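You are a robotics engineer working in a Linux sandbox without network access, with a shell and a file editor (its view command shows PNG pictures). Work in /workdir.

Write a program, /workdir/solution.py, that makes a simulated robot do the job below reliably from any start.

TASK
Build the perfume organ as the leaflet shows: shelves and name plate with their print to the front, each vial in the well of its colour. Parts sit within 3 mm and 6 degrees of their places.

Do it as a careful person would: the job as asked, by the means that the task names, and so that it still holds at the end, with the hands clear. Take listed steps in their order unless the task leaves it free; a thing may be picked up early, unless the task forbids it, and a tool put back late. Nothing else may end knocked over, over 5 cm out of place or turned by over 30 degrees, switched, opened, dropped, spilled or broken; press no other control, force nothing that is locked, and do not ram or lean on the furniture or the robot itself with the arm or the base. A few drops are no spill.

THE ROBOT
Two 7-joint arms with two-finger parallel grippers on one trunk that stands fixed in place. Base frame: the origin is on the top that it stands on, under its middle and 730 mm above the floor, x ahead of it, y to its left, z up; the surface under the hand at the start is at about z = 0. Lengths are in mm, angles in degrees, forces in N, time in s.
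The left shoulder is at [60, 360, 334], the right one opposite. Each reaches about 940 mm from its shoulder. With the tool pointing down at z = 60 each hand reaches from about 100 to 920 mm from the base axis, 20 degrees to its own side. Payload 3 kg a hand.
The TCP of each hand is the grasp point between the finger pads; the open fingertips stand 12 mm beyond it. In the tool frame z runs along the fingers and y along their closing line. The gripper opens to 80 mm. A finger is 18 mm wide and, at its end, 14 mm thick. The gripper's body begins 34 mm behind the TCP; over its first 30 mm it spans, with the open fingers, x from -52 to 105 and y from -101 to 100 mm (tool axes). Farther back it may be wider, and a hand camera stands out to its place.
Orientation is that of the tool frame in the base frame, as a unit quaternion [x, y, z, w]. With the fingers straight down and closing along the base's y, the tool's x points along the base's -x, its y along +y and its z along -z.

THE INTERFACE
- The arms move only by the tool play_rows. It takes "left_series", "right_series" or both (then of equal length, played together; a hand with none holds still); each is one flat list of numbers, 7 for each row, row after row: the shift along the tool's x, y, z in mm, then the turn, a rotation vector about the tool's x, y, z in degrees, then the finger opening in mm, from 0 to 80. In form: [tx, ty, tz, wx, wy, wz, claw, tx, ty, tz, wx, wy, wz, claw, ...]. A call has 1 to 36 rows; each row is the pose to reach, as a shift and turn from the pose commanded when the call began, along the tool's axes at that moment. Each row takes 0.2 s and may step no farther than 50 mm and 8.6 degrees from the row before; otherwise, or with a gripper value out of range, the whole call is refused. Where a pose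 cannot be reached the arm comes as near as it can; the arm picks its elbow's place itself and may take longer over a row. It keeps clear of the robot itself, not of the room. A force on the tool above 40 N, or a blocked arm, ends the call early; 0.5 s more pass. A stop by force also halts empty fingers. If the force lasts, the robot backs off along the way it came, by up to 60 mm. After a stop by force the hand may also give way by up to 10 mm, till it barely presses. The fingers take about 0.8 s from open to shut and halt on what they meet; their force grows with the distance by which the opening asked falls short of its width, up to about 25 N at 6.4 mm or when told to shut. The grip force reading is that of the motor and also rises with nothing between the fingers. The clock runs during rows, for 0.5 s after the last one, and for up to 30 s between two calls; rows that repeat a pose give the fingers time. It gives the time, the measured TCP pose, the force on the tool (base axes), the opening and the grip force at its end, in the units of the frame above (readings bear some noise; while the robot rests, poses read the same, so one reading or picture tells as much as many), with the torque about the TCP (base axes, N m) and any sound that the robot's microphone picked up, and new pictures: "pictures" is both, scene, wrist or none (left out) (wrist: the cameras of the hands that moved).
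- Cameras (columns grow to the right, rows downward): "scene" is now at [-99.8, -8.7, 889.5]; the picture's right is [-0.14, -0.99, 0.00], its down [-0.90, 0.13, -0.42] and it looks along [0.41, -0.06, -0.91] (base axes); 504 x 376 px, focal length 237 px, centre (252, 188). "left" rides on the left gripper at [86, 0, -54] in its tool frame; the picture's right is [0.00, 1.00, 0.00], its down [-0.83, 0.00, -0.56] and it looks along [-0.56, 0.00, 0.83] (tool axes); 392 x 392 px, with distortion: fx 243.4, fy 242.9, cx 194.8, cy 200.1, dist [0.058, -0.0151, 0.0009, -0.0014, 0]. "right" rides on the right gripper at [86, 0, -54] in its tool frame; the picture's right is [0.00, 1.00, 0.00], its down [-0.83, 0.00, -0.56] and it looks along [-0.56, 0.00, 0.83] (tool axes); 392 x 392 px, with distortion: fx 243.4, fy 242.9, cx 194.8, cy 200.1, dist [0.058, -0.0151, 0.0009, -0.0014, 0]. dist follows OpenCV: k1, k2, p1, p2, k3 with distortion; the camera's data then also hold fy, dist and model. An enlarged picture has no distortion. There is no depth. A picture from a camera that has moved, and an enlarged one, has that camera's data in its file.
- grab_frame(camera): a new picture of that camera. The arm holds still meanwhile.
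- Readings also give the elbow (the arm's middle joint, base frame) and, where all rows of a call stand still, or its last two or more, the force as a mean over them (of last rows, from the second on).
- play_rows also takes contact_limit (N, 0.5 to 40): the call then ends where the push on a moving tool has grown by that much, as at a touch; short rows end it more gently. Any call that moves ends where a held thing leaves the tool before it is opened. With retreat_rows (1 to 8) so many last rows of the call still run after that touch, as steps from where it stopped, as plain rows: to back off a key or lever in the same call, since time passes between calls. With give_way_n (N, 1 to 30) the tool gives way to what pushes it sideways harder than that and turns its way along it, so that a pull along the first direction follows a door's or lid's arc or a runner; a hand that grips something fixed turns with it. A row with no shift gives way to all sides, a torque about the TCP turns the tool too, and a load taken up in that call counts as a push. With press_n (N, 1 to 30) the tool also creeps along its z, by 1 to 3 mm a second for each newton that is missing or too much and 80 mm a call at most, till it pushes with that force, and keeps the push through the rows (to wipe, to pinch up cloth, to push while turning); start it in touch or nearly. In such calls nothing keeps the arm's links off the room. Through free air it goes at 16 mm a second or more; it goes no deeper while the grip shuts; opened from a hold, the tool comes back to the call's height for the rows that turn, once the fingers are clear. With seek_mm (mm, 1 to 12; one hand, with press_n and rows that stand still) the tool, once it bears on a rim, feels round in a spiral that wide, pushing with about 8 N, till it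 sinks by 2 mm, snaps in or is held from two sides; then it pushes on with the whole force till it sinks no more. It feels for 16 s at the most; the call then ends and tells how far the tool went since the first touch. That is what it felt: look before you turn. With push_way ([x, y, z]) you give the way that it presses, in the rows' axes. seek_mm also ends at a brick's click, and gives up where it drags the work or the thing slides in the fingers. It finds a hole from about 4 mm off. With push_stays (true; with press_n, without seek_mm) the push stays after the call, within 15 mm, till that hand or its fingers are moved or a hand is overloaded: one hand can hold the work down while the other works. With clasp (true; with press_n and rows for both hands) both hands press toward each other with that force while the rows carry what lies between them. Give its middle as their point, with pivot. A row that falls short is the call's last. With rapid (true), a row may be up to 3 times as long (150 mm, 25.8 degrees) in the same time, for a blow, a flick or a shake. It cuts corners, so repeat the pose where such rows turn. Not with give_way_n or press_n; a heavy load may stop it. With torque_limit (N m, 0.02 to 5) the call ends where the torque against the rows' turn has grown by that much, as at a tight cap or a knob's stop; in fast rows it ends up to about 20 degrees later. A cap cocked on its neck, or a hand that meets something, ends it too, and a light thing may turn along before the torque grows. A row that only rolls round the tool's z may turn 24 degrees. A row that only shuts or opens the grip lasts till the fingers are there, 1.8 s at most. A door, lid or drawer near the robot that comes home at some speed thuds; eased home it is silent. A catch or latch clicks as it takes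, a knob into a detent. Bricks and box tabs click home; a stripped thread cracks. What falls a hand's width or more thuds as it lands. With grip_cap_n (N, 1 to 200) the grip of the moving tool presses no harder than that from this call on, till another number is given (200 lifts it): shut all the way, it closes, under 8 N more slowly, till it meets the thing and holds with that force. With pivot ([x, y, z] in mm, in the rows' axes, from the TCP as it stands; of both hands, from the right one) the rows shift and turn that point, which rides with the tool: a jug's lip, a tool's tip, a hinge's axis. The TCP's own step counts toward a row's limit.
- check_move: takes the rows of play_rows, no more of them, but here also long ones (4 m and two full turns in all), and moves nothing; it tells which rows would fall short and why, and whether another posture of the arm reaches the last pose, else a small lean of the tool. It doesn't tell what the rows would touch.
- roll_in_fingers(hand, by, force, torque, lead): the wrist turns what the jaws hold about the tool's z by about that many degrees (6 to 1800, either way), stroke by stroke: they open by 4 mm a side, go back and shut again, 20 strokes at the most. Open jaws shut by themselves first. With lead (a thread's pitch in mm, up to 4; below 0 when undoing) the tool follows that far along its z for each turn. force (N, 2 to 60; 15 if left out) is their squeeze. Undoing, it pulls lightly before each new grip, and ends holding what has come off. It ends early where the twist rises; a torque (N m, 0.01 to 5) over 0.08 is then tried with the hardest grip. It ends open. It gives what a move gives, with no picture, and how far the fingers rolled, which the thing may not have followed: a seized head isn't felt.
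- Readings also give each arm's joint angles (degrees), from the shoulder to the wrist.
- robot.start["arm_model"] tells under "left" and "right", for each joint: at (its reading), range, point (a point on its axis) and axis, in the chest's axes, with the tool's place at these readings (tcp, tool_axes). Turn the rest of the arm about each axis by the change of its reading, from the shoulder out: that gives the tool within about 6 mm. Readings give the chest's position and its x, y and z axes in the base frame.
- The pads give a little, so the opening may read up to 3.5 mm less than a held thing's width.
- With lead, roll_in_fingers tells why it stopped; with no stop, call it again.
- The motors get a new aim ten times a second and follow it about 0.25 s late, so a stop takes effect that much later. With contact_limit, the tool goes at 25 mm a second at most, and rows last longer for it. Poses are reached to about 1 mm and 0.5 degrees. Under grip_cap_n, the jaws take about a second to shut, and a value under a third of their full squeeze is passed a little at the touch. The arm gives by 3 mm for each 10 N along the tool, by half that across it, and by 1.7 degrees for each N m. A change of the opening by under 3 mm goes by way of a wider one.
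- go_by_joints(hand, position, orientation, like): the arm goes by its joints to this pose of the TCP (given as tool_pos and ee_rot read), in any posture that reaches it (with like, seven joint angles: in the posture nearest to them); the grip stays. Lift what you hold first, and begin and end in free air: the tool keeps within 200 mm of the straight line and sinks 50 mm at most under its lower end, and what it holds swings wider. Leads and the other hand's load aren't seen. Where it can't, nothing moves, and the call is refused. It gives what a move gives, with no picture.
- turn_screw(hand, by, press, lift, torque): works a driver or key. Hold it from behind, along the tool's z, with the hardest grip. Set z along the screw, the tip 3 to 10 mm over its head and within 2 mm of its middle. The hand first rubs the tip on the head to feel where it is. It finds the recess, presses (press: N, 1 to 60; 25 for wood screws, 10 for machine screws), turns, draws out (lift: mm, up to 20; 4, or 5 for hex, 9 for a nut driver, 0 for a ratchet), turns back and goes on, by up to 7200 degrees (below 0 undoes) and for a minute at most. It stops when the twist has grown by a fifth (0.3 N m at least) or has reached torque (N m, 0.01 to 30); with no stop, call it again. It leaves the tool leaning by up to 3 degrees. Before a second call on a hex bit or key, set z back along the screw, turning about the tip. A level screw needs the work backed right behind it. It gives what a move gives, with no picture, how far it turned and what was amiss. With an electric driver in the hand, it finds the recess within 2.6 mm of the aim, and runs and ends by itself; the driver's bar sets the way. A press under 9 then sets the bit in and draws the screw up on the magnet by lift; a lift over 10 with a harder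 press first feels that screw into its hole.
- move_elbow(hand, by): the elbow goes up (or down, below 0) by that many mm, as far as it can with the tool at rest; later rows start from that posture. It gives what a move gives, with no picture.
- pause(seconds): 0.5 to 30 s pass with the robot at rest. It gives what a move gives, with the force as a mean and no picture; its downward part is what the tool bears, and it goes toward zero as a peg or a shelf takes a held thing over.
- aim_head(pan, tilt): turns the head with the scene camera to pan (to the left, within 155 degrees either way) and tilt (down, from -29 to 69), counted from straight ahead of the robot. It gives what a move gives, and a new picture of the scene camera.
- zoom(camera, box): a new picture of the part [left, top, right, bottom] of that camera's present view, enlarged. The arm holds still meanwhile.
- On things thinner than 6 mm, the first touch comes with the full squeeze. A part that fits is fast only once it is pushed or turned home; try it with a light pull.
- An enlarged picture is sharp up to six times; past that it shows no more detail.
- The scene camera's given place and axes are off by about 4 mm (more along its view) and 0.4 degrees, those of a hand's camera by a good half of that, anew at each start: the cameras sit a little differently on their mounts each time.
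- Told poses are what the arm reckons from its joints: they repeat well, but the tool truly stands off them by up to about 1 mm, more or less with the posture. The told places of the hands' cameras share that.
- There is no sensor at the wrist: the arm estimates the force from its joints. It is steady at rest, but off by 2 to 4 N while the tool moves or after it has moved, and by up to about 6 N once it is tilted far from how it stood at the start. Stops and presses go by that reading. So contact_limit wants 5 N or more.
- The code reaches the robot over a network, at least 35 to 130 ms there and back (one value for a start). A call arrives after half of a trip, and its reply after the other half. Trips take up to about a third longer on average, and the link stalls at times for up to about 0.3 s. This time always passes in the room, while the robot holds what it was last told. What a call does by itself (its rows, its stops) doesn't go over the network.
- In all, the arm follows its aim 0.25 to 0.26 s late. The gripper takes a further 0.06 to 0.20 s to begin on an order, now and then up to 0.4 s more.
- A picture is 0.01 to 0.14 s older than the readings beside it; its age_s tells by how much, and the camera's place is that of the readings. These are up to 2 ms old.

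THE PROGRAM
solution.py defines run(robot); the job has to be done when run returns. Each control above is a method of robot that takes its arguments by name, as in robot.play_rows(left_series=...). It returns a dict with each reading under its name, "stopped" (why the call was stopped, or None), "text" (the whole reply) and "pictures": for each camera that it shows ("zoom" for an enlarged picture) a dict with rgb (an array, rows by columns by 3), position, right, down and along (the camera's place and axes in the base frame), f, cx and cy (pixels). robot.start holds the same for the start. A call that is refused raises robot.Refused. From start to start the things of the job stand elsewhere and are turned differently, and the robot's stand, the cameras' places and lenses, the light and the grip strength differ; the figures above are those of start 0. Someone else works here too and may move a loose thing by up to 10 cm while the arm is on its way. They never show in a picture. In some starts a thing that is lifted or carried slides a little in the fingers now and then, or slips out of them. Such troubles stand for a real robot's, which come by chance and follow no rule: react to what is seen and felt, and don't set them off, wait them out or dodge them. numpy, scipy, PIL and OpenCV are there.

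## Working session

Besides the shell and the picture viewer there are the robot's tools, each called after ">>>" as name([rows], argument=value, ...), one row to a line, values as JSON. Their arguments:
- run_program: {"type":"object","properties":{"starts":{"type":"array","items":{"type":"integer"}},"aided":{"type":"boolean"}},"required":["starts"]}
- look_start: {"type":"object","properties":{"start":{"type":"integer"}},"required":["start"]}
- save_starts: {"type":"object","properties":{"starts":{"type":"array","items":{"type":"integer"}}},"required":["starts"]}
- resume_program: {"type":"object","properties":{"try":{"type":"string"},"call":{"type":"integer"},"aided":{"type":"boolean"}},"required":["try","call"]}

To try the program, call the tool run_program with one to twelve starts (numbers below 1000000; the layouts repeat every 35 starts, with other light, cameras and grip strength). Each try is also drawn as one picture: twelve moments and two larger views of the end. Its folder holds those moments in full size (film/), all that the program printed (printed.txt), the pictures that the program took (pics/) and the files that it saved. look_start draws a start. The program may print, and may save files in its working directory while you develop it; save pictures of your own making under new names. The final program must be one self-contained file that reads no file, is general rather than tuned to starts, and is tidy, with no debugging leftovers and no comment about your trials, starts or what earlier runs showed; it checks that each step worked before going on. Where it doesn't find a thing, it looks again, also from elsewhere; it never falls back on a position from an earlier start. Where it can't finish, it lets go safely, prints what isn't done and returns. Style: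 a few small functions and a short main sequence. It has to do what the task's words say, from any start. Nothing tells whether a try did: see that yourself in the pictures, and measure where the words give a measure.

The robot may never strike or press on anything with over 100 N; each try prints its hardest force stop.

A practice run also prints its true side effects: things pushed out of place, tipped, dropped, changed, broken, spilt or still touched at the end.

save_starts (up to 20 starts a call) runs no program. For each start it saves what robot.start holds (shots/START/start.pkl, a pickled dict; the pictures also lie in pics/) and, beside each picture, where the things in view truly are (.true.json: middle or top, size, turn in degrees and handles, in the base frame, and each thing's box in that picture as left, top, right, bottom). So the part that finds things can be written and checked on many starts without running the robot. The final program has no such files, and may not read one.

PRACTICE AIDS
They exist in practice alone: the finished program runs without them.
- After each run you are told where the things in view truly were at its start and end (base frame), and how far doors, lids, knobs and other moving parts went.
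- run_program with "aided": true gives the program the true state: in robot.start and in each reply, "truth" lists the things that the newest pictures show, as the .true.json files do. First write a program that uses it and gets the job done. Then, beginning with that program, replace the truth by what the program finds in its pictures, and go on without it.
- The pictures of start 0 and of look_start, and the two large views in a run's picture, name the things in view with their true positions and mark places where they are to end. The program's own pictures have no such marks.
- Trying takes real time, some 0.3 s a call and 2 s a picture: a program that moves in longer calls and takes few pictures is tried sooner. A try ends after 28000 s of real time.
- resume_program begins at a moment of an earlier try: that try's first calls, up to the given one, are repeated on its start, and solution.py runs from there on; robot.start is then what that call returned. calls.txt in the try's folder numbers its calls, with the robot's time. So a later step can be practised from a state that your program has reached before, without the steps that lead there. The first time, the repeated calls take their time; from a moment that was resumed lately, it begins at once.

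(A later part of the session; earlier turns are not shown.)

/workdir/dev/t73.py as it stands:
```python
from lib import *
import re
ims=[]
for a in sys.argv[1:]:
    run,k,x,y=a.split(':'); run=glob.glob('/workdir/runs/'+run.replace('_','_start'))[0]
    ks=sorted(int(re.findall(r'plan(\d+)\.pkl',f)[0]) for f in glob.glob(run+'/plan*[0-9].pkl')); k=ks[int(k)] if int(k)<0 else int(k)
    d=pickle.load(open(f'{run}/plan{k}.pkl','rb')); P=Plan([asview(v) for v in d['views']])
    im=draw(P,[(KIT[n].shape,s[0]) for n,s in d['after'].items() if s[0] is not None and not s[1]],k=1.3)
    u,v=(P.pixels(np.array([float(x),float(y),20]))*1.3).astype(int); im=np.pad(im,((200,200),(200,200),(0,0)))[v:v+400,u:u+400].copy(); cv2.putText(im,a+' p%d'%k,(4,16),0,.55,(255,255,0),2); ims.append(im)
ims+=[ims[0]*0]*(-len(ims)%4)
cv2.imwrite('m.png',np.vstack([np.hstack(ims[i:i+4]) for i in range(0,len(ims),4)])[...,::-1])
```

```bash
cd /workdir; awk '/install name plate/{f=1} f' runs/048_start32/log.txt | grep -v "seen" | cut -c1-210 | head -130; for s in 25 26 27 28 29 30 31 32 33 34; do echo $s $(stat -c %y runs/048_start$s/film.png | cut -c12-19) $(tail -n 30 runs/048_start$s/log.txt | grep -v END | tail -1 | cut -c1-30); done
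```

```text
1198  726 #654 install name plate
1198  726 #654 route name plate
1200  726 #656   -> left [-66.   0.  36.  -0. -34.  -0.] 
1206  732 #658     l 23  [521.8, 339.4, 125.3] gap 16.2 F [-1.8, 0.2, 1.6]  err [ 0.2 -0.9  1.1]  [-88, 51, 73, 142, -28, 35, 98]
1209  735 #662     l 3  [451.6, 339.3, 124.4] gap 16.2 F [-1.1, -0.2, -0.4]  err [0.  0.  0.4]  
1212  736 #664   fit 211 name plate 0.95 d [ 0.18 -1.19  0.86  0.5   0.11  1.01] at [486.4 273.2   4.6 -88.2   0.8]
1216  736 #666 pick left name plate
1217  738 #668     l 3  [483.0, 365.1, 76.9] gap 16.2 F [-2.0, -0.1, 0.7]  err [ 0.3  0.2 -0.3]  
1219  740 #670   fit 212 name plate 1.00 d [ 0.03  0.12 -0.11  0.05 -0.05 -0.02] at [486.5 273.2   4.5 -88.2   0.9]
1220  741 #671     l 5  [484.1, 347.3, 51.3] gap 16.2 F [-2.0, 0.5, -0.1]  err [ 0.5 -0.1 -0.1]  
1222  743 #672     l 7 {'contact_limit': 7} [484.6, 339.6, 40.2] gap 16.2 F [-0.8, 1.1, 1.6]  err [0.6 0.1 0.3]  
1225  745 #673     l 2  [484.6, 339.7, 40.1] gap 5.6 F [-2.4, 0.5, 1.5]  err [0.3 0.2 0. ]  
1228  747 #674     l 7  [484.6, 339.2, 70.2] gap 5.6 F [-1.9, 0.6, 0.0]  err [ 0.1 -0.4  0.1]  
1228  747 #674 put left
1231  747 #675   check: left hand would fall short: row 20 (row 20: joint 2, 6 at its end (1 is at the shoulder); short by 15.0 mm and 107.0 degrees; another posture of the arm reaches the last pose)
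1240  747 #676   check: left hand would fall short: row 20, 21, 22 (row 20: the arm would meet the robot's body; short by 57.0 mm and 319.0 degrees; another posture of the arm reaches the last pose)
1273  763 #680     l 15  [325.3, 71.1, 224.4] gap 5.6 F [-1.8, -0.2, 0.1] left hand out of reach, approached as far as the arm can: row 10 (row 10: the arm would meet the robot's body; short by 5.0 mm and 0.0 d
1273  763 #680 PRINT the left arm falls short
1274  764 #681     l 2  [325.5, 70.9, 224.6] gap 5.6 F [-2.1, 0.0, -0.4]  err [ 0.2 -0.2  0.2]  
1274  764 #681 survey 2
1279  767 #683     l 11  [526.7, 379.7, 229.8] gap 5.6 F [-1.2, -2.2, -0.4]  err [ 1.9 -0.3 -0.2]  [-111, 53, 91, 152, -74, 23, -194]
1291  767 #687   NOTE name plate [575.  334.2 193.9 -49.3  11.9] False
1291  767 #687 install name plate
1291  767 #687 route name plate
1301  767 #688   check: left hand would fall short: row 11, 12, 13, 14, 15, 16, 17 (row 11: the arm would meet the robot's body; short by 9.0 mm and 1.0 degrees; another posture of the arm reaches the last pose
1302  767 #689   check: left hand would fall short: row 13, 14, 15, 16, 17, 18, 19 (row 13: the arm would meet the robot's body; short by 5.0 mm and 0.0 degrees; another posture of the arm reaches the last pose
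1302  767 #690   check: left hand would fall short: row 15, 16, 17, 18, 19, 20 (row 15: the arm would meet the robot's body; short by 13.0 mm and 0.0 degrees; another posture of the arm reaches the last pose)
1307  778 #692     l 2  [522.1, 379.7, 230.3] gap 5.6 F [-1.3, 0.5, 0.7]  err [-0.3 -0.3  0.3]  
1322  778 #697   -> left [-66.19   0.6   36.19  -0.08 -34.04  -0.19] ('NOTE spot', array([222.,  50.,   0.,  90.,   0.]))
1322  778 #697 set_down left
1335  789 #699     l 26  [221.4, -16.5, 104.7] gap 5.6 F [2.1, -1.7, 0.2]  err [ 0.  -0.3 -1.5]  [-68, -23, 139, 131, 4, 63, -23]
1338  790 #701   fit 213 name plate 1.00 d [-0.29  0.62  0.07 -0.09  0.13  0.17] at [222.   49.3  68.3  89.8   0.7]
1338  790 #701   fit 214 name plate 1.00 d [-0.32  0.57  0.08 -0.16  0.53  0.17] at [222.1  49.3  68.4  89.8   1. ]
1339  790 #701   fit 215 name plate 0.99 d [-1.94  0.57 -1.41 -0.13  7.39  0.18] at [222.1  47.7  66.9  89.8   7.7]
1341  792 #702     l 5  [221.7, -16.0, 56.2] gap 5.6 F [3.5, -2.1, 0.5]  err [-0.2 -0.   0.2]  
1346  795 #703     l 15 {'contact_limit': 5} [221.7, -15.5, 37.1] gap 5.6 F [1.1, -1.7, 0.6] stopped in row 12 (left hand): touch err [-0.2  0.5  7.1]  
1347  796 #704     l 2  [221.7, -15.5, 37.1] gap 16.5 F [1.0, -1.8, 0.2]  err [0. 0. 0.]  
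1349  798 #705     l 6  [221.9, -33.0, 61.4] gap 16.5 F [2.1, -2.6, -0.9]  err [ 0.3 -0.4 -0.4]  
1349  798 #705 route name plate
1351  798 #707   -> left [-66.   0.  36.  -0. -34.  -0.] 
1352  800 #709     l 3  [187.2, -14.5, 121.7] gap 16.5 F [1.8, -2.1, 0.1]  err [ 0.4  1.2 -0.3]  
1356  802 #713     l 3  [257.4, -14.8, 122.4] gap 16.5 F [1.6, -1.8, 1.2]  err [0.6 0.5 0.1]  
1358  804 #715   fit 216 name plate 0.99 d [-0.83  0.24 -2.26  0.93  0.52 -0.02] at [221.4  50.   -0.6  90.3   0.6]
1361  804 #717 pick left name plate
1362  806 #719     l 3  [222.4, -40.8, 72.8] gap 16.5 F [1.4, -1.9, 0.7]  err [-0.3  0.3  0. ]  
1364  807 #721   fit 217 name plate 0.98 d [-0.21  0.57 -0.03  0.01 -0.01  0.01] at [220.9  49.8  -0.6  90.3   0.6]
1366  809 #722     l 5  [221.8, -24.4, 47.4] gap 16.5 F [0.3, -2.6, -0.1]  err [ 0.  -0.4  0.4]  
1368  811 #723     l 7 {'contact_limit': 7} [221.8, -16.4, 35.0] gap 16.5 F [3.2, -2.2, 0.2]  err [ 0.2 -0.2 -0.4]  
1370  812 #724     l 2  [221.8, -16.4, 35.0] gap 5.6 F [3.3, -2.1, 1.1]  err [ 0.1 -0.1 -0.2]  
1373  814 #725     l 7  [221.1, -16.5, 65.9] gap 5.6 F [3.4, -2.5, -0.9]  err [-0.7 -0.1  0.8]  
1373  814 #725 put left
1389  823 #728     l 6  [324.0, 71.6, 117.1] gap 5.6 F [-2.5, -0.1, 0.7]  err [-0.4 -0.1  0.5]  [-42, 46, 85, 167, 43, -28, 64]
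1393  824 #730   fit 218 organ 0.90 d [-1.17  0.93  0.22 -0.7  -0.08  0.16] at [396.6  -2.2   0.1 -96.5   0.7]
1396  826 #732   fit 219 name plate 1.00 d [-0.48 -0.1   0.29  0.03  0.02 -0.13] at [323.7   5.5  82.7 -97.   12.2]
1397  826 #732   fit 220 name plate 1.00 d [-0.34 -0.09  0.72  0.05 -0.28 -0.13] at [323.6   5.4  83.1 -97.1  12.2]
1397  826 #732   fit 221 name plate 1.00 d [-0.18 -0.09  1.18  0.03 -3.01 -0.12] at [323.4   5.2  83.6 -97.7  12.6]
1402  829 #733     l 11 {'contact_limit': 10} [325.3, 71.7, 64.8] gap 5.6 F [-0.7, 0.6, -0.2]  err [ 0.1 -0.4  0.3]  
1405  830 #735   fit 222 organ 0.92 d [ 0.34  0.34  0.12 -0.58 -0.18 -0.19] at [396.9  -2.6   0.2 -96.7   0.6]
1408  831 #737   fit 223 name plate 1.00 d [-0.05  0.   -0.06  0.04 -0.02 -0.11] at [325.5   5.6  30.3 -96.7  12.2]
1408  831 #737   fit 224 name plate 1.00 d [-0.06  0.   -0.1   0.04 -0.11 -0.11] at [325.5   5.6  30.2 -96.7  12.2]
1408  831 #737   fit 225 name plate 1.00 d [-0.37 -0.01 -0.71  0.03 -1.66 -0.1 ] at [325.7   5.9  29.6 -97.   12.3]
1411  833 #738     l 6 {'contact_limit': 10} [325.6, 71.7, 61.3] gap 5.6 F [-2.7, 0.1, -1.1] left hand out of reach, approached as far as the arm can: row 3 (row 3: joint 6 at its end (1 is at the shoulder); sh
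1415  835 #739     l 17 {'contact_limit': 5} [324.8, 71.7, 55.5] gap 5.6 F [-1.5, 1.3, -0.4] left hand out of reach, approached as far as the arm can: row 9 (row 9: joint 6 at its end (1 is at the shoulder); sh
1418  836 #740     l 3 {'contact_limit': 10} [325.2, 72.1, 55.5] gap 5.6 F [-3.0, 0.0, 0.1]  err [0.1 0.5 1.6]  
1422  839 #741     l 12 {'contact_limit': 5} [325.6, 72.1, 51.8] gap 5.6 F [-1.7, 0.2, -0.4] left hand out of reach, approached as far as the arm can: row 8 (row 8: joint 6 at its end (1 is at the shoulder); sh
1424  840 #742     l 3 {'contact_limit': 10} [324.9, 71.5, 54.5] gap 5.6 F [-2.4, 0.2, 0.8]  err [-0.7  1.   0.6]  
1428  842 #743     l 11 {'contact_limit': 5} [325.2, 71.0, 52.4] gap 5.6 F [-1.5, 0.4, 0.2] left hand out of reach, approached as far as the arm can: row 6 (row 6: joint 6 at its end (1 is at the shoulder); sho
1430  843 #744     l 3 {'contact_limit': 10} [326.3, 72.2, 55.1] gap 5.6 F [-1.9, 0.1, -0.5]  err [0.3 0.3 1.2]  
1433  844 #745     l 11 {'contact_limit': 5} [324.9, 71.9, 52.7] gap 5.6 F [-1.2, -0.3, 0.9] left hand out of reach, approached as far as the arm can: row 6 (row 6: joint 6 at its end (1 is at the shoulder); sh
1434  846 #746     l 3 {'contact_limit': 10} [324.0, 71.9, 55.5] gap 5.6 F [-1.6, -0.3, -0.8]  err [-0.5  0.8  1.6]  
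1437  847 #747     l 12 {'contact_limit': 5} [323.7, 71.8, 54.2] gap 5.6 F [-2.2, 0.9, 1.2] left hand out of reach, approached as far as the arm can: row 5 (row 5: joint 6 at its end (1 is at the shoulder); sho
1439  848 #748     l 3 {'contact_limit': 10} [326.9, 70.9, 53.9] gap 5.6 F [-2.3, 2.0, -1.1]  err [0.4 0.3 0. ]  
1442  850 #749     l 10 {'contact_limit': 5} [326.6, 71.2, 51.1] gap 5.6 F [-1.6, -0.7, 0.4] left hand out of reach, approached as far as the arm can: row 6 (row 6: joint 6 at its end (1 is at the shoulder); sh
1444  851 #750     l 3 {'contact_limit': 10} [325.0, 72.6, 55.8] gap 5.6 F [-2.2, 0.0, -0.6]  err [-0.2  0.2  1.9]  
1447  853 #751     l 12 {'contact_limit': 5} [324.0, 72.7, 53.5] gap 5.6 F [-0.6, 0.3, -0.2] left hand out of reach, approached as far as the arm can: row 5 (row 5: joint 6 at its end (1 is at the shoulder); sh
1449  854 #752     l 2 {'contact_limit': 10} [324.3, 70.7, 56.3] gap 5.6 F [-2.1, 0.0, -1.4]  err [-0.6  0.6  2.4]  
1450  855 #753     l 12 {'contact_limit': 5} [324.2, 70.6, 56.3] gap 5.6 F [-1.8, 0.1, -0.5] left hand out of reach, approached as far as the arm can: row 1 (row 1: joint 6 at its end (1 is at the shoulder); sh
1453  856 #754     l 3 {'contact_limit': 10} [326.4, 71.4, 56.2] gap 5.6 F [-2.7, -0.5, 1.0]  err [-0.4 -0.3  2.3]  
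1456  858 #755     l 12 {'contact_limit': 5} [325.7, 72.4, 53.8] gap 5.6 F [-1.2, -1.1, 1.2] left hand out of reach, approached as far as the arm can: row 5 (row 5: joint 6 at its end (1 is at the shoulder); sh
1458  858 #756     l 2 {'contact_limit': 10} [324.9, 72.3, 56.2] gap 5.6 F [-1.5, 0.2, -0.6]  err [0.8 0.5 2.3]  
1461  860 #757     l 12 {'contact_limit': 5} [324.1, 72.0, 51.8] gap 5.6 F [-1.2, 0.3, 1.3] left hand out of reach, approached as far as the arm can: row 7 (row 7: joint 6 at its end (1 is at the shoulder); sho
1461  860 #757 PRINT the name plate does not go in
1463  862 #758     l 2  [324.1, 72.0, 51.9] gap 5.6 F [-1.4, -0.3, 1.4]  err [0.  0.  0.1]  
1463  862 #758 survey 3
1474  867 #760     l 19  [526.4, 380.8, 230.6] gap 5.6 F [-0.2, 0.1, 1.0]  err [0.  0.8 0.6]  [-117, 29, 109, 159, 15, 3, 98]
1485  867 #764   NOTE name plate [575.1 333.6 199.6 -50.4  11.9] False
1485  867 #764 install name plate
1485  867 #764 route name plate
1502  867 #765   check: left hand would fall short: row 21, 22, 23 (row 21: the arm would meet the robot's body; short by 58.0 mm and 7.0 degrees; another posture of the arm reaches the last pose)
1506  867 #766   check: left hand would fall short: row 21, 22, 23, 24 (row 21: the arm would meet the robot's body; short by 12.0 mm and 3.0 degrees; another posture of the arm reaches the last pose)
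1509  867 #767   check: left hand would fall short: row 22, 23, 24 (row 22: the arm would meet the robot's body; short by 69.0 mm and 0.0 degrees; another posture of the arm reaches the last pose)
1514  880 #769     l 2  [524.2, 380.4, 230.2] gap 5.6 F [-0.5, 0.0, 0.8]  err [-0.3  0.4  0.2]  
1541  880 #774   -> left [-65.65  -0.34  35.33   0.03 -34.    -0.08] ('NOTE spot', array([246.,   0.,   0.,  90.,   0.]))
1541  880 #774 set_down left
1556  895 #777     l 9  [245.6, -65.9, 104.9] gap 5.6 F [2.0, -2.4, -0.1]  err [-0.7 -0.2 -0.4]  [12, 50, 64, 116, -48, 88, 14]
1558  896 #779   fit 226 name plate 0.75 d [ 0.21 -0.26  0.04  0.06  0.01  0.29] at [245.9   0.2  69.6  90.2   0.2]
1558  896 #779   fit 227 name plate 0.77 d [ 0.22 -0.24  0.05  0.09  0.14  0.29] at [245.8   0.2  69.6  90.2   0.3]
1558  896 #779   fit 228 name plate 0.99 d [ 4.32 -0.01  8.74  0.01 -1.38  0.37] at [245.6   4.3  78.3  90.2   1.4]
1562  898 #780     l 6  [245.1, -69.2, 48.5] gap 5.6 F [0.6, -1.5, 0.2]  err [-0.8  0.1  0.2]  
1566  900 #781     l 15 {'contact_limit': 5} [246.1, -69.8, 34.4] gap 5.6 F [1.3, -0.5, 1.2] stopped in row 10 (left hand): touch err [ 0.2 -0.5 12.1]  
1567  902 #782     l 2  [245.7, -69.4, 34.1] gap 16.5 F [1.8, -2.0, 0.6]  err [-0.4  0.4 -0.3]  
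1569  904 #783     l 6  [245.7, -85.4, 59.8] gap 16.5 F [1.4, -1.2, -0.3]  err [-0.1  0.4  0.3]  
1569  904 #783 route name plate
1571  904 #785   -> left [-66.   0.  36.  -0. -34.  -0.] 
1573  906 #787     l 4  [210.8, -65.6, 126.7] gap 16.5 F [2.3, -1.6, -0.8]  err [-0.4  0.9 -0.4]  
1577  908 #791     l 3  [281.6, -66.3, 127.4] gap 16.5 F [0.9, -1.8, -0.9]  err [0.4 0.2 0.3]  
1579  909 #793   fit 229 name plate 0.98 d [-3.27  0.31 -6.68  0.5  -0.33 -0.03] at [245.9  -3.7  -0.4  90.    0.7]
1582  909 #795 pick left name plate
1583  912 #797     l 3  [246.2, -95.0, 71.8] gap 16.5 F [2.1, -1.9, -0.3]  err [-0.3  0.4 -0.4]  
1585  913 #799   fit 230 name plate 1.00 d [ 0.23  0.31 -0.08  0.03 -0.01 -0.02] at [245.6  -3.4  -0.5  90.    0.7]
1587  914 #800     l 5  [245.9, -78.0, 46.5] gap 16.5 F [1.2, -1.9, 0.6]  err [-0.1 -0.3 -0. ]  
1589  916 #801     l 7 {'contact_limit': 7} [245.5, -70.2, 34.9] gap 16.5 F [1.6, -3.1, 1.0]  err [-0.4 -0.5 -0.1]  
1591  918 #802     l 2  [245.5, -70.2, 34.9] gap 5.6 F [1.8, -3.0, 0.5]  err [-0.2 -0.2 -0. ]  
1593  920 #803     l 7  [245.3, -69.8, 65.1] gap 5.6 F [2.5, 0.3, -0.8]  err [-0.3  0.3  0.2]  
1593  920 #803 put left
1608  928 #806     l 6  [326.3, 72.5, 117.8] gap 5.6 F [-1.7, 0.9, 0.9]  err [ 0.  -0.1  0.4]  [-43, 36, 79, 170, 18, -23, 88]
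1611  929 #808   fit 231 organ 0.90 d [-0.08 -0.03 -0.03 -0.7  -0.14  0.15] at [396.9  -2.5   0.2 -96.5   0.7]
1615  931 #810   fit 232 name plate 1.00 d [-0.55  1.1   0.14 -0.15  0.03  0.42] at [326.    6.1  83.  -96.6  11.3]
1615  931 #810   fit 233 name plate 1.00 d [-0.47  1.02  0.41 -0.28 -0.21  0.42] at [325.9   6.1  83.3 -96.6  11.2]
1615  931 #810   fit 234 name plate 1.00 d [-0.85  1.01 -0.27 -0.27 -3.28  0.45] at [326.1   6.4  82.6 -97.2  11.7]
1621  934 #811     l 11 {'contact_limit': 10} [325.2, 72.2, 64.7] gap 5.6 F [-1.5, -0.8, 0.7]  err [-0.2  0.2 -0.4]  
1624  935 #813   fit 235 organ 0.86 d [-0.5   0.74 -0.47 -0.36  0.05  0.12] at [397.7  -2.1  -0.3 -96.4   0.4]
1627  937 #815   fit 236 name plate 1.00 d [-0.08 -0.02 -0.04  0.04 -0.   -0.01] at [325.1   5.8  29.9 -96.6  11.9]
1627  937 #815   fit 237 name plate 1.00 d [-0.1  -0.01 -0.08  0.04 -0.01 -0.01] at [325.1   5.9  29.9 -96.6  11.9]
1627  937 #815   fit 238 name plate 1.00 d [-0.44 -0.02 -0.84  0.04 -1.1   0.  ] at [325.3   6.2  29.2 -96.8  12. ]
1630  938 #816     l 6 {'contact_limit': 10} [324.4, 71.6, 60.1] gap 5.6 F [-2.0, 0.4, 0.7] left hand out of reach, approached as far as the arm can: row 4 (row 4: joint 6 at its end (1 is at the shoulder); sho
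1633  940 #817     l 16 {'contact_limit': 5} [325.3, 71.6, 57.4] gap 5.6 F [-2.1, 0.1, 0.5] left hand out of reach, approached as far as the arm can: row 6 (row 6: joint 6 at its end (1 is at the shoulder); sho
1635  941 #818     l 3 {'contact_limit': 10} [324.6, 73.0, 57.2] gap 5.6 F [-1.3, 0.3, 1.9] left hand out of reach, approached as far as the arm can: row 2 (row 2: joint 6 at its end (1 is at the shoulder); sho
1638  943 #819     l 13 {'contact_limit': 5} [324.6, 72.5, 54.5] gap 5.6 F [-1.8, 1.3, 0.8] left hand out of reach, approached as far as the arm can: row 7 (row 7: joint 6 at its end (1 is at the shoulder); sho
1640  944 #820     l 3 {'contact_limit': 10} [325.6, 71.6, 55.4] gap 5.6 F [-1.5, -0.3, 0.0]  err [-0.4  0.7  1.6]  
25 00:00:00 1958 1008 #944 PRINT not done:
26 00:00:00 1388 888 #735 PRINT not done:
27 00:00:00 1502 918 #794 PRINT not done:
28 00:00:00 1581 997 #802 PRINT not done:
29 00:00:00 1494 946 #772 PRINT not done:
30 00:00:00 1765 1046 #833 PRINT not done:
31 00:00:00 5161 1559 #1715 PRINT not done
32 00:00:00 2131 1114 #960 PRINT not done:
33 00:00:00 5457 1293 #1872 PRINT not done
34 00:00:00 1294 810 #727 PRINT not done:
```

```bash
cd /workdir; grep -E "^ *[0-9]+ +[0-9]+ #[0-9]+ +l .*\[-?[0-9]+, -?[0-9]+, -?[0-9]+, |install|elbow l" runs/048_start32/log.txt | sed -E 's/gap.*err \[[^]]*\]//' | cut -c1-120 | tail -52 | head -40; echo; grep -v "seen\|check\|fit " runs/048_start31/log.txt | sed -n 52,110p | cut -c1-170; cat dev/t69.py
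```

```text
 404  220 #174 install rose shelf
 474  264 #217 install teal shelf
 542  308 #260 install yellow vial
 564  328 #268     l 16  [391.7, -180.0, 157.1]   [46, 28, 13, 108, -8, 45, -129]
 587  344 #286     l 11  [462.3, 44.1, 228.0]   [30, 2, 8, 133, -1, 45, -148]
 622  367 #307 install orange vial
 627  372 #311     l 11  [438.1, -303.5, 155.9]   [52, 52, 13, 66, -11, 63, -128]
 653  388 #329     l 13  [456.6, -10.7, 227.0]   [30, 7, 14, 127, -2, 46, -142]
 694  411 #350 install green vial
 699  415 #354     l 8  [308.6, -217.6, 155.5]   [47, 28, 22, 109, -14, 45, -117]
 723  431 #372     l 10  [451.3, -66.1, 226.8]   [22, 14, 26, 119, -8, 49, -134]
 758  454 #393 install pink vial
 768  462 #398     l 3  [446.9, -264.1, 156.8]   [58, 44, 1, 79, 0, 57, 45]
 790  479 #416     l 16  [420.9, 50.2, 200.0]   [46, 0, -5, 141, 0, 40, 34]
 831  502 #437 install purple vial
 841  510 #442     l 6  [297.0, -272.1, 156.2]   [55, 35, 17, 97, -13, 50, -115]
 865  528 #460     l 11  [412.6, -5.1, 200.6]   [-36, 71, 94, 129, -73, 82, -95]
 904  551 #481 install white vial
 913  558 #486     l 4  [364.7, -301.3, 156.3]   [24, 66, 65, 77, -60, 74, 79]
 937  574 #504     l 9  [406.8, -60.5, 199.7]   [-25, 49, 82, 123, -56, 64, 80]
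 981  597 #525 install black vial
 987  601 #529     l 10  [435.7, -317.7, 157.3]   [31, 71, 62, 57, -57, 79, 68]
1018  620 #547     l 19  [374.4, 53.9, 172.8]   [-50, 48, 92, 144, -61, 58, 79]
1058  641 #568 install red vial
1063  646 #572     l 12  [305.1, -232.1, 155.2]   [12, 57, 69, 102, -58, 66, 88]
1084  661 #590     l 8  [369.7, 0.4, 171.0]   [-37, 44, 86, 138, -58, 56, 82]
1125  684 #611 install blue vial
1132  688 #615     l 13  [351.7, -356.3, 156.1]   [38, 70, 60, 58, -56, 78, 74]
1157  704 #633     l 9  [363.0, -55.5, 170.2]   [-24, 45, 80, 130, -56, 57, 84]
1198  726 #654 install name plate
1206  732 #658     l 23  [521.8, 339.4, 125.3]   [-88, 51, 73, 142, -28, 35, 98]
1273  763 #680     l 15  [325.3, 71.1, 224.4]  WHY the left arm falls short [-85, 37, 107, 168, -56, 6, -206]
1279  767 #683     l 11  [526.7, 379.7, 229.8]   [-111, 53, 91, 152, -74, 23, -194]
1291  767 #687 install name plate
1335  789 #699     l 26  [221.4, -16.5, 104.7]   [-68, -23, 139, 131, 4, 63, -23]
1389  823 #728     l 6  [324.0, 71.6, 117.1]   [-42, 46, 85, 167, 43, -28, 64]
1474  867 #760     l 19  [526.4, 380.8, 230.6]   [-117, 29, 109, 159, 15, 3, 98]
1485  867 #764 install name plate
1556  895 #777     l 9  [245.6, -65.9, 104.9]   [12, 50, 64, 116, -48, 88, 14]
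1608  928 #806     l 6  [326.3, 72.5, 117.8]   [-43, 36, 79, 170, 18, -23, 88]

 590  305 #134 route left side
 594  305 #136   -> right [  0.    33.    75.   -15.69  15.69  89.  ] 
 598  313 #138     r 19  [519.3, 209.4, 164.3] gap 24.1 F [0.4, 0.8, 0.4]  err [ 0.9 -0.8 -0.6]  [33, 38, 19, 97, 0, 30, -41]
 600  316 #142     r 3  [449.8, 213.4, 163.1] gap 24.1 F [-1.0, 2.2, -0.6]  err [ 1.3 -0.1 -0.2]  
 607  317 #144 route left side
 618  330 #147     r 2  [219.7, -800.0, 420.0] gap 24.1 F [1.8, 1.9, 0.6]  err [-0.3  0.   0. ]  [-37, -20, -29, 124, -10, 73, -2]
 619  331 #148     elbow r [-37. -20. -29. 124. -10.  73.  -2.] [-37. -20. -29. 124. -10.  73.  -2.] [-0.05  0.09  0.    0.16  0.04 -0.16]
 620  331 #150   -> left [  0.  33.  75.  -0.   0. -90.] 
 625  336 #152     l 23  [452.8, 227.9, 142.0] gap 24.4 F [4.6, 0.8, -0.6]  err [ 1.6  0.4 -1.1]  [5, -1, 14, 154, -10, 27, -62]
 628  339 #156     l 3  [521.4, 228.6, 146.5] gap 24.4 F [1.6, 2.2, -0.7]  err [0.2 1.  0.3]  
 635  340 #158 route left side
 644  350 #160     l 22  [217.4, 800.1, 417.4] gap 24.4 F [3.5, 0.1, -0.5]  err [-2.6  0.1 -2.6]  [-46, -18, -22, 124, -6, 73, -5]
 646  350 #161     elbow l [-46. -18. -22. 124.  -6.  73.  -5.] [-46. -18. -22. 124.  -7.  73.  -5.] [ 0.    0.   -0.   -0.1  -0.06  0.1 ]
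 658  350 #165 PRINT no hand can move the left side as things stand
 658  350 #165 survey 4
 727  395 #171     l 22  [430.3, 360.4, 331.2] gap 24.4 F [2.1, 1.6, -2.8]  err [0.3 0.4 1.2]  [2, -32, -2, 150, -1, 62, -90]
 775  425 #181     l 22  [219.8, 799.8, 420.7] gap 24.4 F [6.6, 1.6, -1.9]  err [-0.2 -0.2  0.7]  [-46, -18, -22, 123, -7, 74, -4]
 776  426 #182     elbow l [-46. -18. -22. 123.  -7.  74.  -4.] [-46. -18. -22. 123.  -7.  74.  -4.] [-0.05 -0.09  0.1  -0.    0.    0.1 ]
 779  431 #184     r 21  [432.6, -360.3, 331.3] gap 24.1 F [1.1, -0.9, 1.9]  err [ 2.6 -0.3  1.3]  [11, -32, -10, 149, -6, 62, -85]
 789  436 #192   NOTE hand plans 2
 789  436 #192   NOTE left side [ 316.6 -411.8    4.4 -104.     0.1] False
 789  436 #192   NOTE right side [486.7 244.5   4.  177.2   1. ] False
 789  436 #192 install left side
 789  436 #192 route left side
 797  444 #194     r 22  [218.4, -799.8, 421.0] gap 24.1 F [0.8, 1.0, 2.0]  err [-1.6  0.2  1. ]  [-37, -20, -29, 124, -10, 74, -2]
 798  445 #195     elbow r [-37. -20. -29. 124. -10.  74.  -2.] [-37. -20. -29. 124. -10.  74.  -2.] [-0.03  0.45 -0.1  -0.    0.   -0.16]
 830  452 #209     l 2  [219.8, 799.6, 420.6] gap 24.4 F [2.8, 0.9, -1.9]  err [-0.2 -0.4  0.6]  
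 831  452 #210     elbow l [-46. -18. -22. 124.  -7.  73.  -4.] [-46. -18. -22. 124.  -7.  73.  -4.] [-0.09  0.05  0.    0.    0.   -0.  ]
1493  452 #472 PRINT no hand can move the left side as things stand
1493  452 #472 survey 5
1501  573 #474     l 2  [220.8, 801.1, 419.3] gap 24.4 F [1.9, 1.1, -0.5]  err [ 0.8  1.1 -0.7]  
1502  574 #475     elbow l [-45. -18. -22. 123.  -7.  74.  -5.] [-45. -18. -22. 123.  -7.  74.  -5.] [ 0.27  0.07  0.1  -0.    0.    0.  ]
1575  609 #481     l 22  [428.1, 359.0, 328.8] gap 24.4 F [2.6, 0.6, -2.6]  err [-1.9 -1.  -1.2]  [1, -32, -1, 150, -1, 62, -89]
1635  645 #491     l 22  [220.2, 800.5, 419.8] gap 24.4 F [4.0, 1.8, -1.8]  err [ 0.2  0.5 -0.2]  [-46, -18, -22, 123, -7, 74, -4]
1636  646 #492     elbow l [-46. -18. -22. 123.  -7.  74.  -4.] [-46. -18. -22. 123.  -7.  74.  -4.] [ 0.26 -0.15  0.    0.   -0.   -0.1 ]
1641  651 #494     r 22  [429.5, -360.0, 330.3] gap 24.1 F [0.5, -0.3, 2.7]  err [-0.5  0.   0.3]  [12, -32, -11, 150, -6, 62, -85]
1652  655 #502   NOTE hand plans 2
1652  655 #502 install left side
1652  655 #502 route left side
1660  664 #504     r 22  [219.1, -800.8, 420.3] gap 24.1 F [1.3, 0.7, 2.6]  err [-0.9 -0.8  0.3]  [-37, -19, -30, 123, -10, 74, -2]
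1661  665 #505     elbow r [-37. -19. -30. 123. -10.  74.  -2.] [-37. -19. -30. 123. -10.  74.  -2.] [-0.03  0.45  0.1   0.04 -0.16 -0.1 ]
1703  674 #519     l 2  [220.2, 800.2, 419.8] gap 24.4 F [3.2, -0.4, -1.3]  err [ 0.2  0.2 -0.2]  
1705  675 #520     elbow l [-46. -18. -22. 123.  -7.  74.  -4.] [-46. -18. -22. 123.  -7.  74.  -4.] [ 0.  0.  0.  0.  0. -0.]
2433  675 #782 PRINT no hand can move the left side as things stand
2433  675 #782 survey 6
2439  812 #784     l 2  [220.1, 800.1, 419.7] gap 24.4 F [1.3, 1.2, -0.6]  err [ 0.1  0.1 -0.3]  
2440  813 #785     elbow l [-46. -18. -22. 124.  -6.  73.  -4.] [-46. -18. -22. 124.  -6.  73.  -4.] [-0.09  0.05 -0.   -0.06  0.1   0.1 ]
2506  848 #791     l 22  [429.3, 360.1, 328.2] gap 24.4 F [2.9, 0.3, -0.3]  err [-0.7  0.1 -1.8]  [1, -31, -1, 150, -1, 62, -89]
2552  876 #801     l 22  [219.7, 800.6, 417.8] gap 24.4 F [4.5, 2.4, -3.0]  err [-0.3  0.6 -2.2]  [-46, -18, -22, 124, -6, 73, -5]
2553  877 #802     elbow l [-46. -18. -22. 124.  -6.  73.  -5.] [-46. -18. -22. 124.  -6.  73.  -5.] [ 0.64 -0.49 -0.3  -0.    0.    0.1 ]
2558  882 #804     r 22  [430.4, -360.0, 328.8] gap 24.1 F [-0.4, 1.0, 1.2]  err [ 0.4  0.  -1.2]  [10, -32, -10, 150, -6, 62, -85]
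2569  887 #812   NOTE hand plans 2
2569  887 #812 install left side
2569  887 #812 route left side
2577  895 #814     r 22  [219.7, -799.1, 418.6] gap 24.1 F [0.7, 1.0, 1.1]  err [-0.3  0.9 -1.4]  [-38, -19, -29, 124, -9, 74, -2]
2578  896 #815     elbow r [-38. -19. -29. 124.  -9.  74.  -2.] [-38. -19. -29. 124.  -9.  74.  -2.] [-0.53 -0.08 -0.1   0.    0.    0.  ]
2611  903 #829     l 2  [219.5, 800.6, 420.3] gap 24.4 F [2.7, 1.1, -1.1]  err [-0.5  0.6  0.3]  
2612  904 #830     elbow l [-46. -18. -22. 124.  -7.  73.  -4.] [-46. -18. -22. 124.  -7.  73.  -4.] [-0.05 -0.09  0.1   0.   -0.    0.  ]
3372  904 #1092 PRINT no hand can move the left side as things stand
from syn import *
import fake
Lookout.look_down=lambda b:b.call_up(None)
src=open('t49.py').read(); exec(src[src.index('def pick'):src.index('for seed in')])
def pick(self,arm,part,grip,_p=Bench.pick):
    print('   pick',part.name,arm.name,part.grips.index(grip)); _p(self,arm,part,grip)
Bench.pick=pick
def set_down(self,arm,spot):
    self.travel(arm,shift(z=HOVER)@spot@arm.load.grip.pose); follow(arm,[spot@arm.load.grip.pose@shift(z=-30)]); arm.load.part.pose=spot; arm.load=None; print('   set down',brief(spot))
Bench.set_down=set_down
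if __name__=='__main__':
  for a in sys.argv[1:]:
    if a=='v': verbose(); continue
    run,k,c=a.split(':'); b=from_run(run,int(k)); p=b.by[c if c in b.by else c+' vial' if c+' vial' in b.by else c.replace('_',' ')]
    for q in b.parts: q.placed_with=q.done and q is not b.base or None
    t=time.time(); print(a,brief(p.pose),[(x.name[0],p.grips.index(g),round(v)) for (x,g),v in b.options(p).items()])
    for k in range(3):
        try: b.bring(p); break
        except Trouble as e: print('   FAIL' if k==2 else '   again',e)
    print('   %.0fs'%(time.time()-t),flush=True)
```

```bash
cd /workdir/dev; cat fake.py syn.py | head -120; python3 t73.py 048_31:-1:390:0 048_33:-1:330:-380 048_32:-1:490:200; grep "check" ../runs/048_start33/log.txt | cut -c17-120 | sed -E 's/row [0-9, ]+//g; s/[0-9.]+//g' | sort | uniq -c | sort -rn | head -5;  grep "check" ../runs/048_start31/log.txt | cut -c17-120 | sed -E 's/row [0-9, ]+//g; s/[0-9.]+//g' | sort | uniq -c | sort -rn | head -5
```

```text
from lib import *
class Fake:
    def __init__(s,start): s.start=start
    def check_move(s,**k): return dict(text='every row is in reach')
    def aim_head(s,**k): return s.start
start=pickle.load(open('/workdir/shots/0/start.pkl','rb'))
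def follow(arm,way,**k):
    for p in way: arm.joints,_=arm.chain.solve(p,arm.joints,6)
    arm.aim=arm.pose=way[-1]
Arm.follow=follow
def play(arm,poses,opening=None,**k):
    if 'contact_limit' in k and k['contact_limit']==25: b.base.pose=shift(*(poses[-1]-arm.aim)[:3,3]*.95)@b.base.pose; out.append(f'push')
    if poses: follow(arm,poses)
Arm.play=play
import os
def bench(s):
    global b
    b=Bench(Fake(start))
    for a in b.arms: b.travel(a,a.rest)
    V=[View(p) for p in pickle.load(open(f'/workdir/runs/010_start{s}/S.pkl','rb'))['survey']]; b.plan=Plan(V)
    for p,q in zip(b.parts,pickle.load(open(f'/workdir/dev/cache_{s}.pkl','rb'))): p.pose=q
    return b
def from_run(run,k,which='after'):
    global b
    b=Bench(Fake(start))
    for a in b.arms: b.travel(a,a.rest)
    d=pickle.load(open(f'/workdir/runs/{run}/plan{k}.pkl','rb')); b.plan=Plan([asview(v) for v in d['views']])
    for p in b.parts: p.pose,p.done,_=d[which].get(p.name,(None,False,None))
    b.by={p.name:p for p in b.parts}
    return b
def verbose():
    _w=Room.way_to
    def w(self,arm,goal,load=None,lead=(),tail=(),detours=DETOURS[:1]):
        t=time.time(); r=_w(self,arm,goal,load,lead,tail,detours); start=[arm.aim,*lead][-1]
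        print(' ok' if r else ' fail',arm.name,load and load.part.grips.index(load.grip),brief(start)[:4],brief(goal)[:4],'%.1fs'%(time.time()-t),r and (len(r),round(arm.chain.ease_along(r,arm.joints))))
        if r is None:
            for h in (0,100,200):
                a,bb=(shift(z=max(0,h+min(start[2,3],goal[2,3])-q[2,3]))@q for q in (start,goal))
                for laps in (0,-1,1):
                    c=arm.chain.arc(a,bb,laps); e=[round(arm.chain.ease_along(x,arm.joints)) for x in ([*lead,*straight(start,a),*c],[*lead,*straight(start,a),*c,*straight(bb,goal),*tail])]
                    if e[0]>0: print('   ',h,laps,e,self.is_clear(arm,[a],load,[]),''.join(str(int(self.is_clear(arm,[q],load,FIXTURES))) for q in c))
        return r
    Room.way_to=w
def options(b,p):
    here=b.options(p); home=b.ways_home(p)
    print('here',[(a.name[0],p.grips.index(g),round(v)) for (a,g),v in here.items()]); print('home',[(a.name[0],p.grips.index(g),round(v)) for (a,g),v in home.items()])
Arm.raise_elbow=lambda s:None
def swing(arm,goal):
    print('   SWING',arm.name,np.degrees(arm.joints).round()); arm.joints,_=arm.chain.solve(goal,np.r_[np.radians([-80,-17,10,123,4,73,-13])],30); arm.aim=arm.pose=goal
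Arm.swing=swing
from fake import *
import json,fake
def layout(s):
    t=json.load(open(glob.glob(f'/workdir/shots/{s}/**/*scene*.true.json',recursive=True)[0])); return t if isinstance(t,list) else t.get('things',t)
class Geo:
    def __init__(s,trays): s.trays=trays
    def bare(s,p,z=0):
        if z:
            ok=np.zeros(len(p),bool)
            for sh,po in s.trays[:1]: ok|=sh.distance(carry(inv(po),p*[1,1,0]+[0,0,6]))<-3
            for sh,po in s.trays[2:]: ok&=sh.distance(carry(inv(po),p*[1,1,0]+[0,0,15]))>3
            return (ok&(p[:,0]<470)&~((abs(p[:,1])>420)&(p[:,0]<330))).mean()>.99
        ok=(p[:,0]>40)&(p[:,0]<np.where(abs(p[:,1])<260,535,640))&(abs(p[:,1])<470)&~((abs(p[:,1])>420)&(p[:,0]<330))
        for sh,po in s.trays: ok&=sh.distance(carry(inv(po),p*[1,1,0]+[0,0,1]))>3
        return ok.mean()>.96
def reaches(arm,poses):
    o=arm.shoulder*[1,-1,1]
    for p in poses:
        w,l=carry(p,np.array([WRIST,LENS]))
        if norm((w-o)[:2])<222 or norm((l-o)[:2])<170: return False
    return True
Arm.reaches=reaches
def look_down(b): b.call_up(None); b.plan=Geo(b.plan.trays[:2]+[q.solid for q in b.parts if q is b.base or 'shelf' in q.name])
Lookout.look_down=look_down
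def make(seed):
    r=np.random.default_rng(seed)
    while 1:
        L,R=layout(r.integers(20)),layout(r.integers(20)); P={}
        for t in L:
            if 'shelf' in t['name']: P[NAMES[t['name'].split()[0]]+' shelf']=true_pose(t)
            if 'plate' in t['name']: P['name plate']=true_pose(t)
        sides=[true_pose(t) for t in R if 'side' in t['name']]
        for t in R:
            if 'vial' in t['name']: P[t['name'].split()[0]+' vial']=true_pose(t)
        if len(sides)<2 or len(P)<13: continue
        P['left side'],P['right side']=sides
        trays=[(Shape([(-128,128,-138,138,0,12)]),level(P['name plate'])@shift(y=-107,z=-4)),(Shape([(-128,128,-128,128,0,12)]),level(P['white vial'])@shift(45,0,-9))]
        P['base']=shift(r.uniform(200,430),r.uniform(-45,30))@turn(z=90*r.integers(4)+r.uniform(-22,22))
        sol=trays+[(KIT[n].shape,p) for n,p in P.items() if n!='base']+FIXTURES
        if clearance(KIT['base'].shape,P['base'],sol)>10: return P,trays
def syn(seed,upto,base=None):
    P,trays=make(seed); b=fake.b=Bench(Fake(start)); fake.out=[]
    for a in b.arms: b.travel(a,a.rest)
    for p in b.parts: p.pose=P[p.name]
    if base: b.base.pose[0,3]=base
    b.by={p.name:p for p in b.parts}
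    for p in b.parts[1:]:
        if p.name==upto: break
        p.pose=p.seat; p.done=True
    b.plan=Geo(trays+[p.solid for p in b.parts if p is b.base or 'shelf' in p.name]); return b,b.by[upto]
def why(b,p,pose):
    others=b.solids(p)+FIXTURES+[TABLE]
    for i,g in enumerate(p.grips):
        tool=g.upon(pose); gap=clearance(hand_shape(g.opening),tool,others,8)
        print(' %d g%.0f'%(i,gap),*([] if gap<1.5 else ['%s e%.0f c%.0f'%(a.name[0],a.chain.ease_at(tool),max([280, 230] - norm((carry(tool, np.array([WRIST, LENS])) - a.shoulder * [1, -1, 1])[:, :2]))) for a in b.arms]),end=';')
    print()
    483   check: left hand would fall short: (: the arm would meet the other arm; short by 
    415  check: left hand would fall short: (: the arm would meet the other arm; short by 
    345   check: left hand would fall short: (: the arm would meet the other arm; short
    334  check: left hand would fall short: (: the arm would meet the other arm; short 
    102  check: left hand would fall short: (: the arm would meet the other arm; short by  
    316  check: left hand would fall short: (: the arm would meet the other arm; short by  mm a
    316   check: left hand would fall short: (: the arm would meet the other arm; short by  mm 
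    215   check: left hand would fall short: (: the arm would meet the other arm; short by 
    188  check: left hand would fall short: (: the arm would meet the other arm; short 
    102   check: left hand would fall short: (: the arm would meet the other arm; short
```

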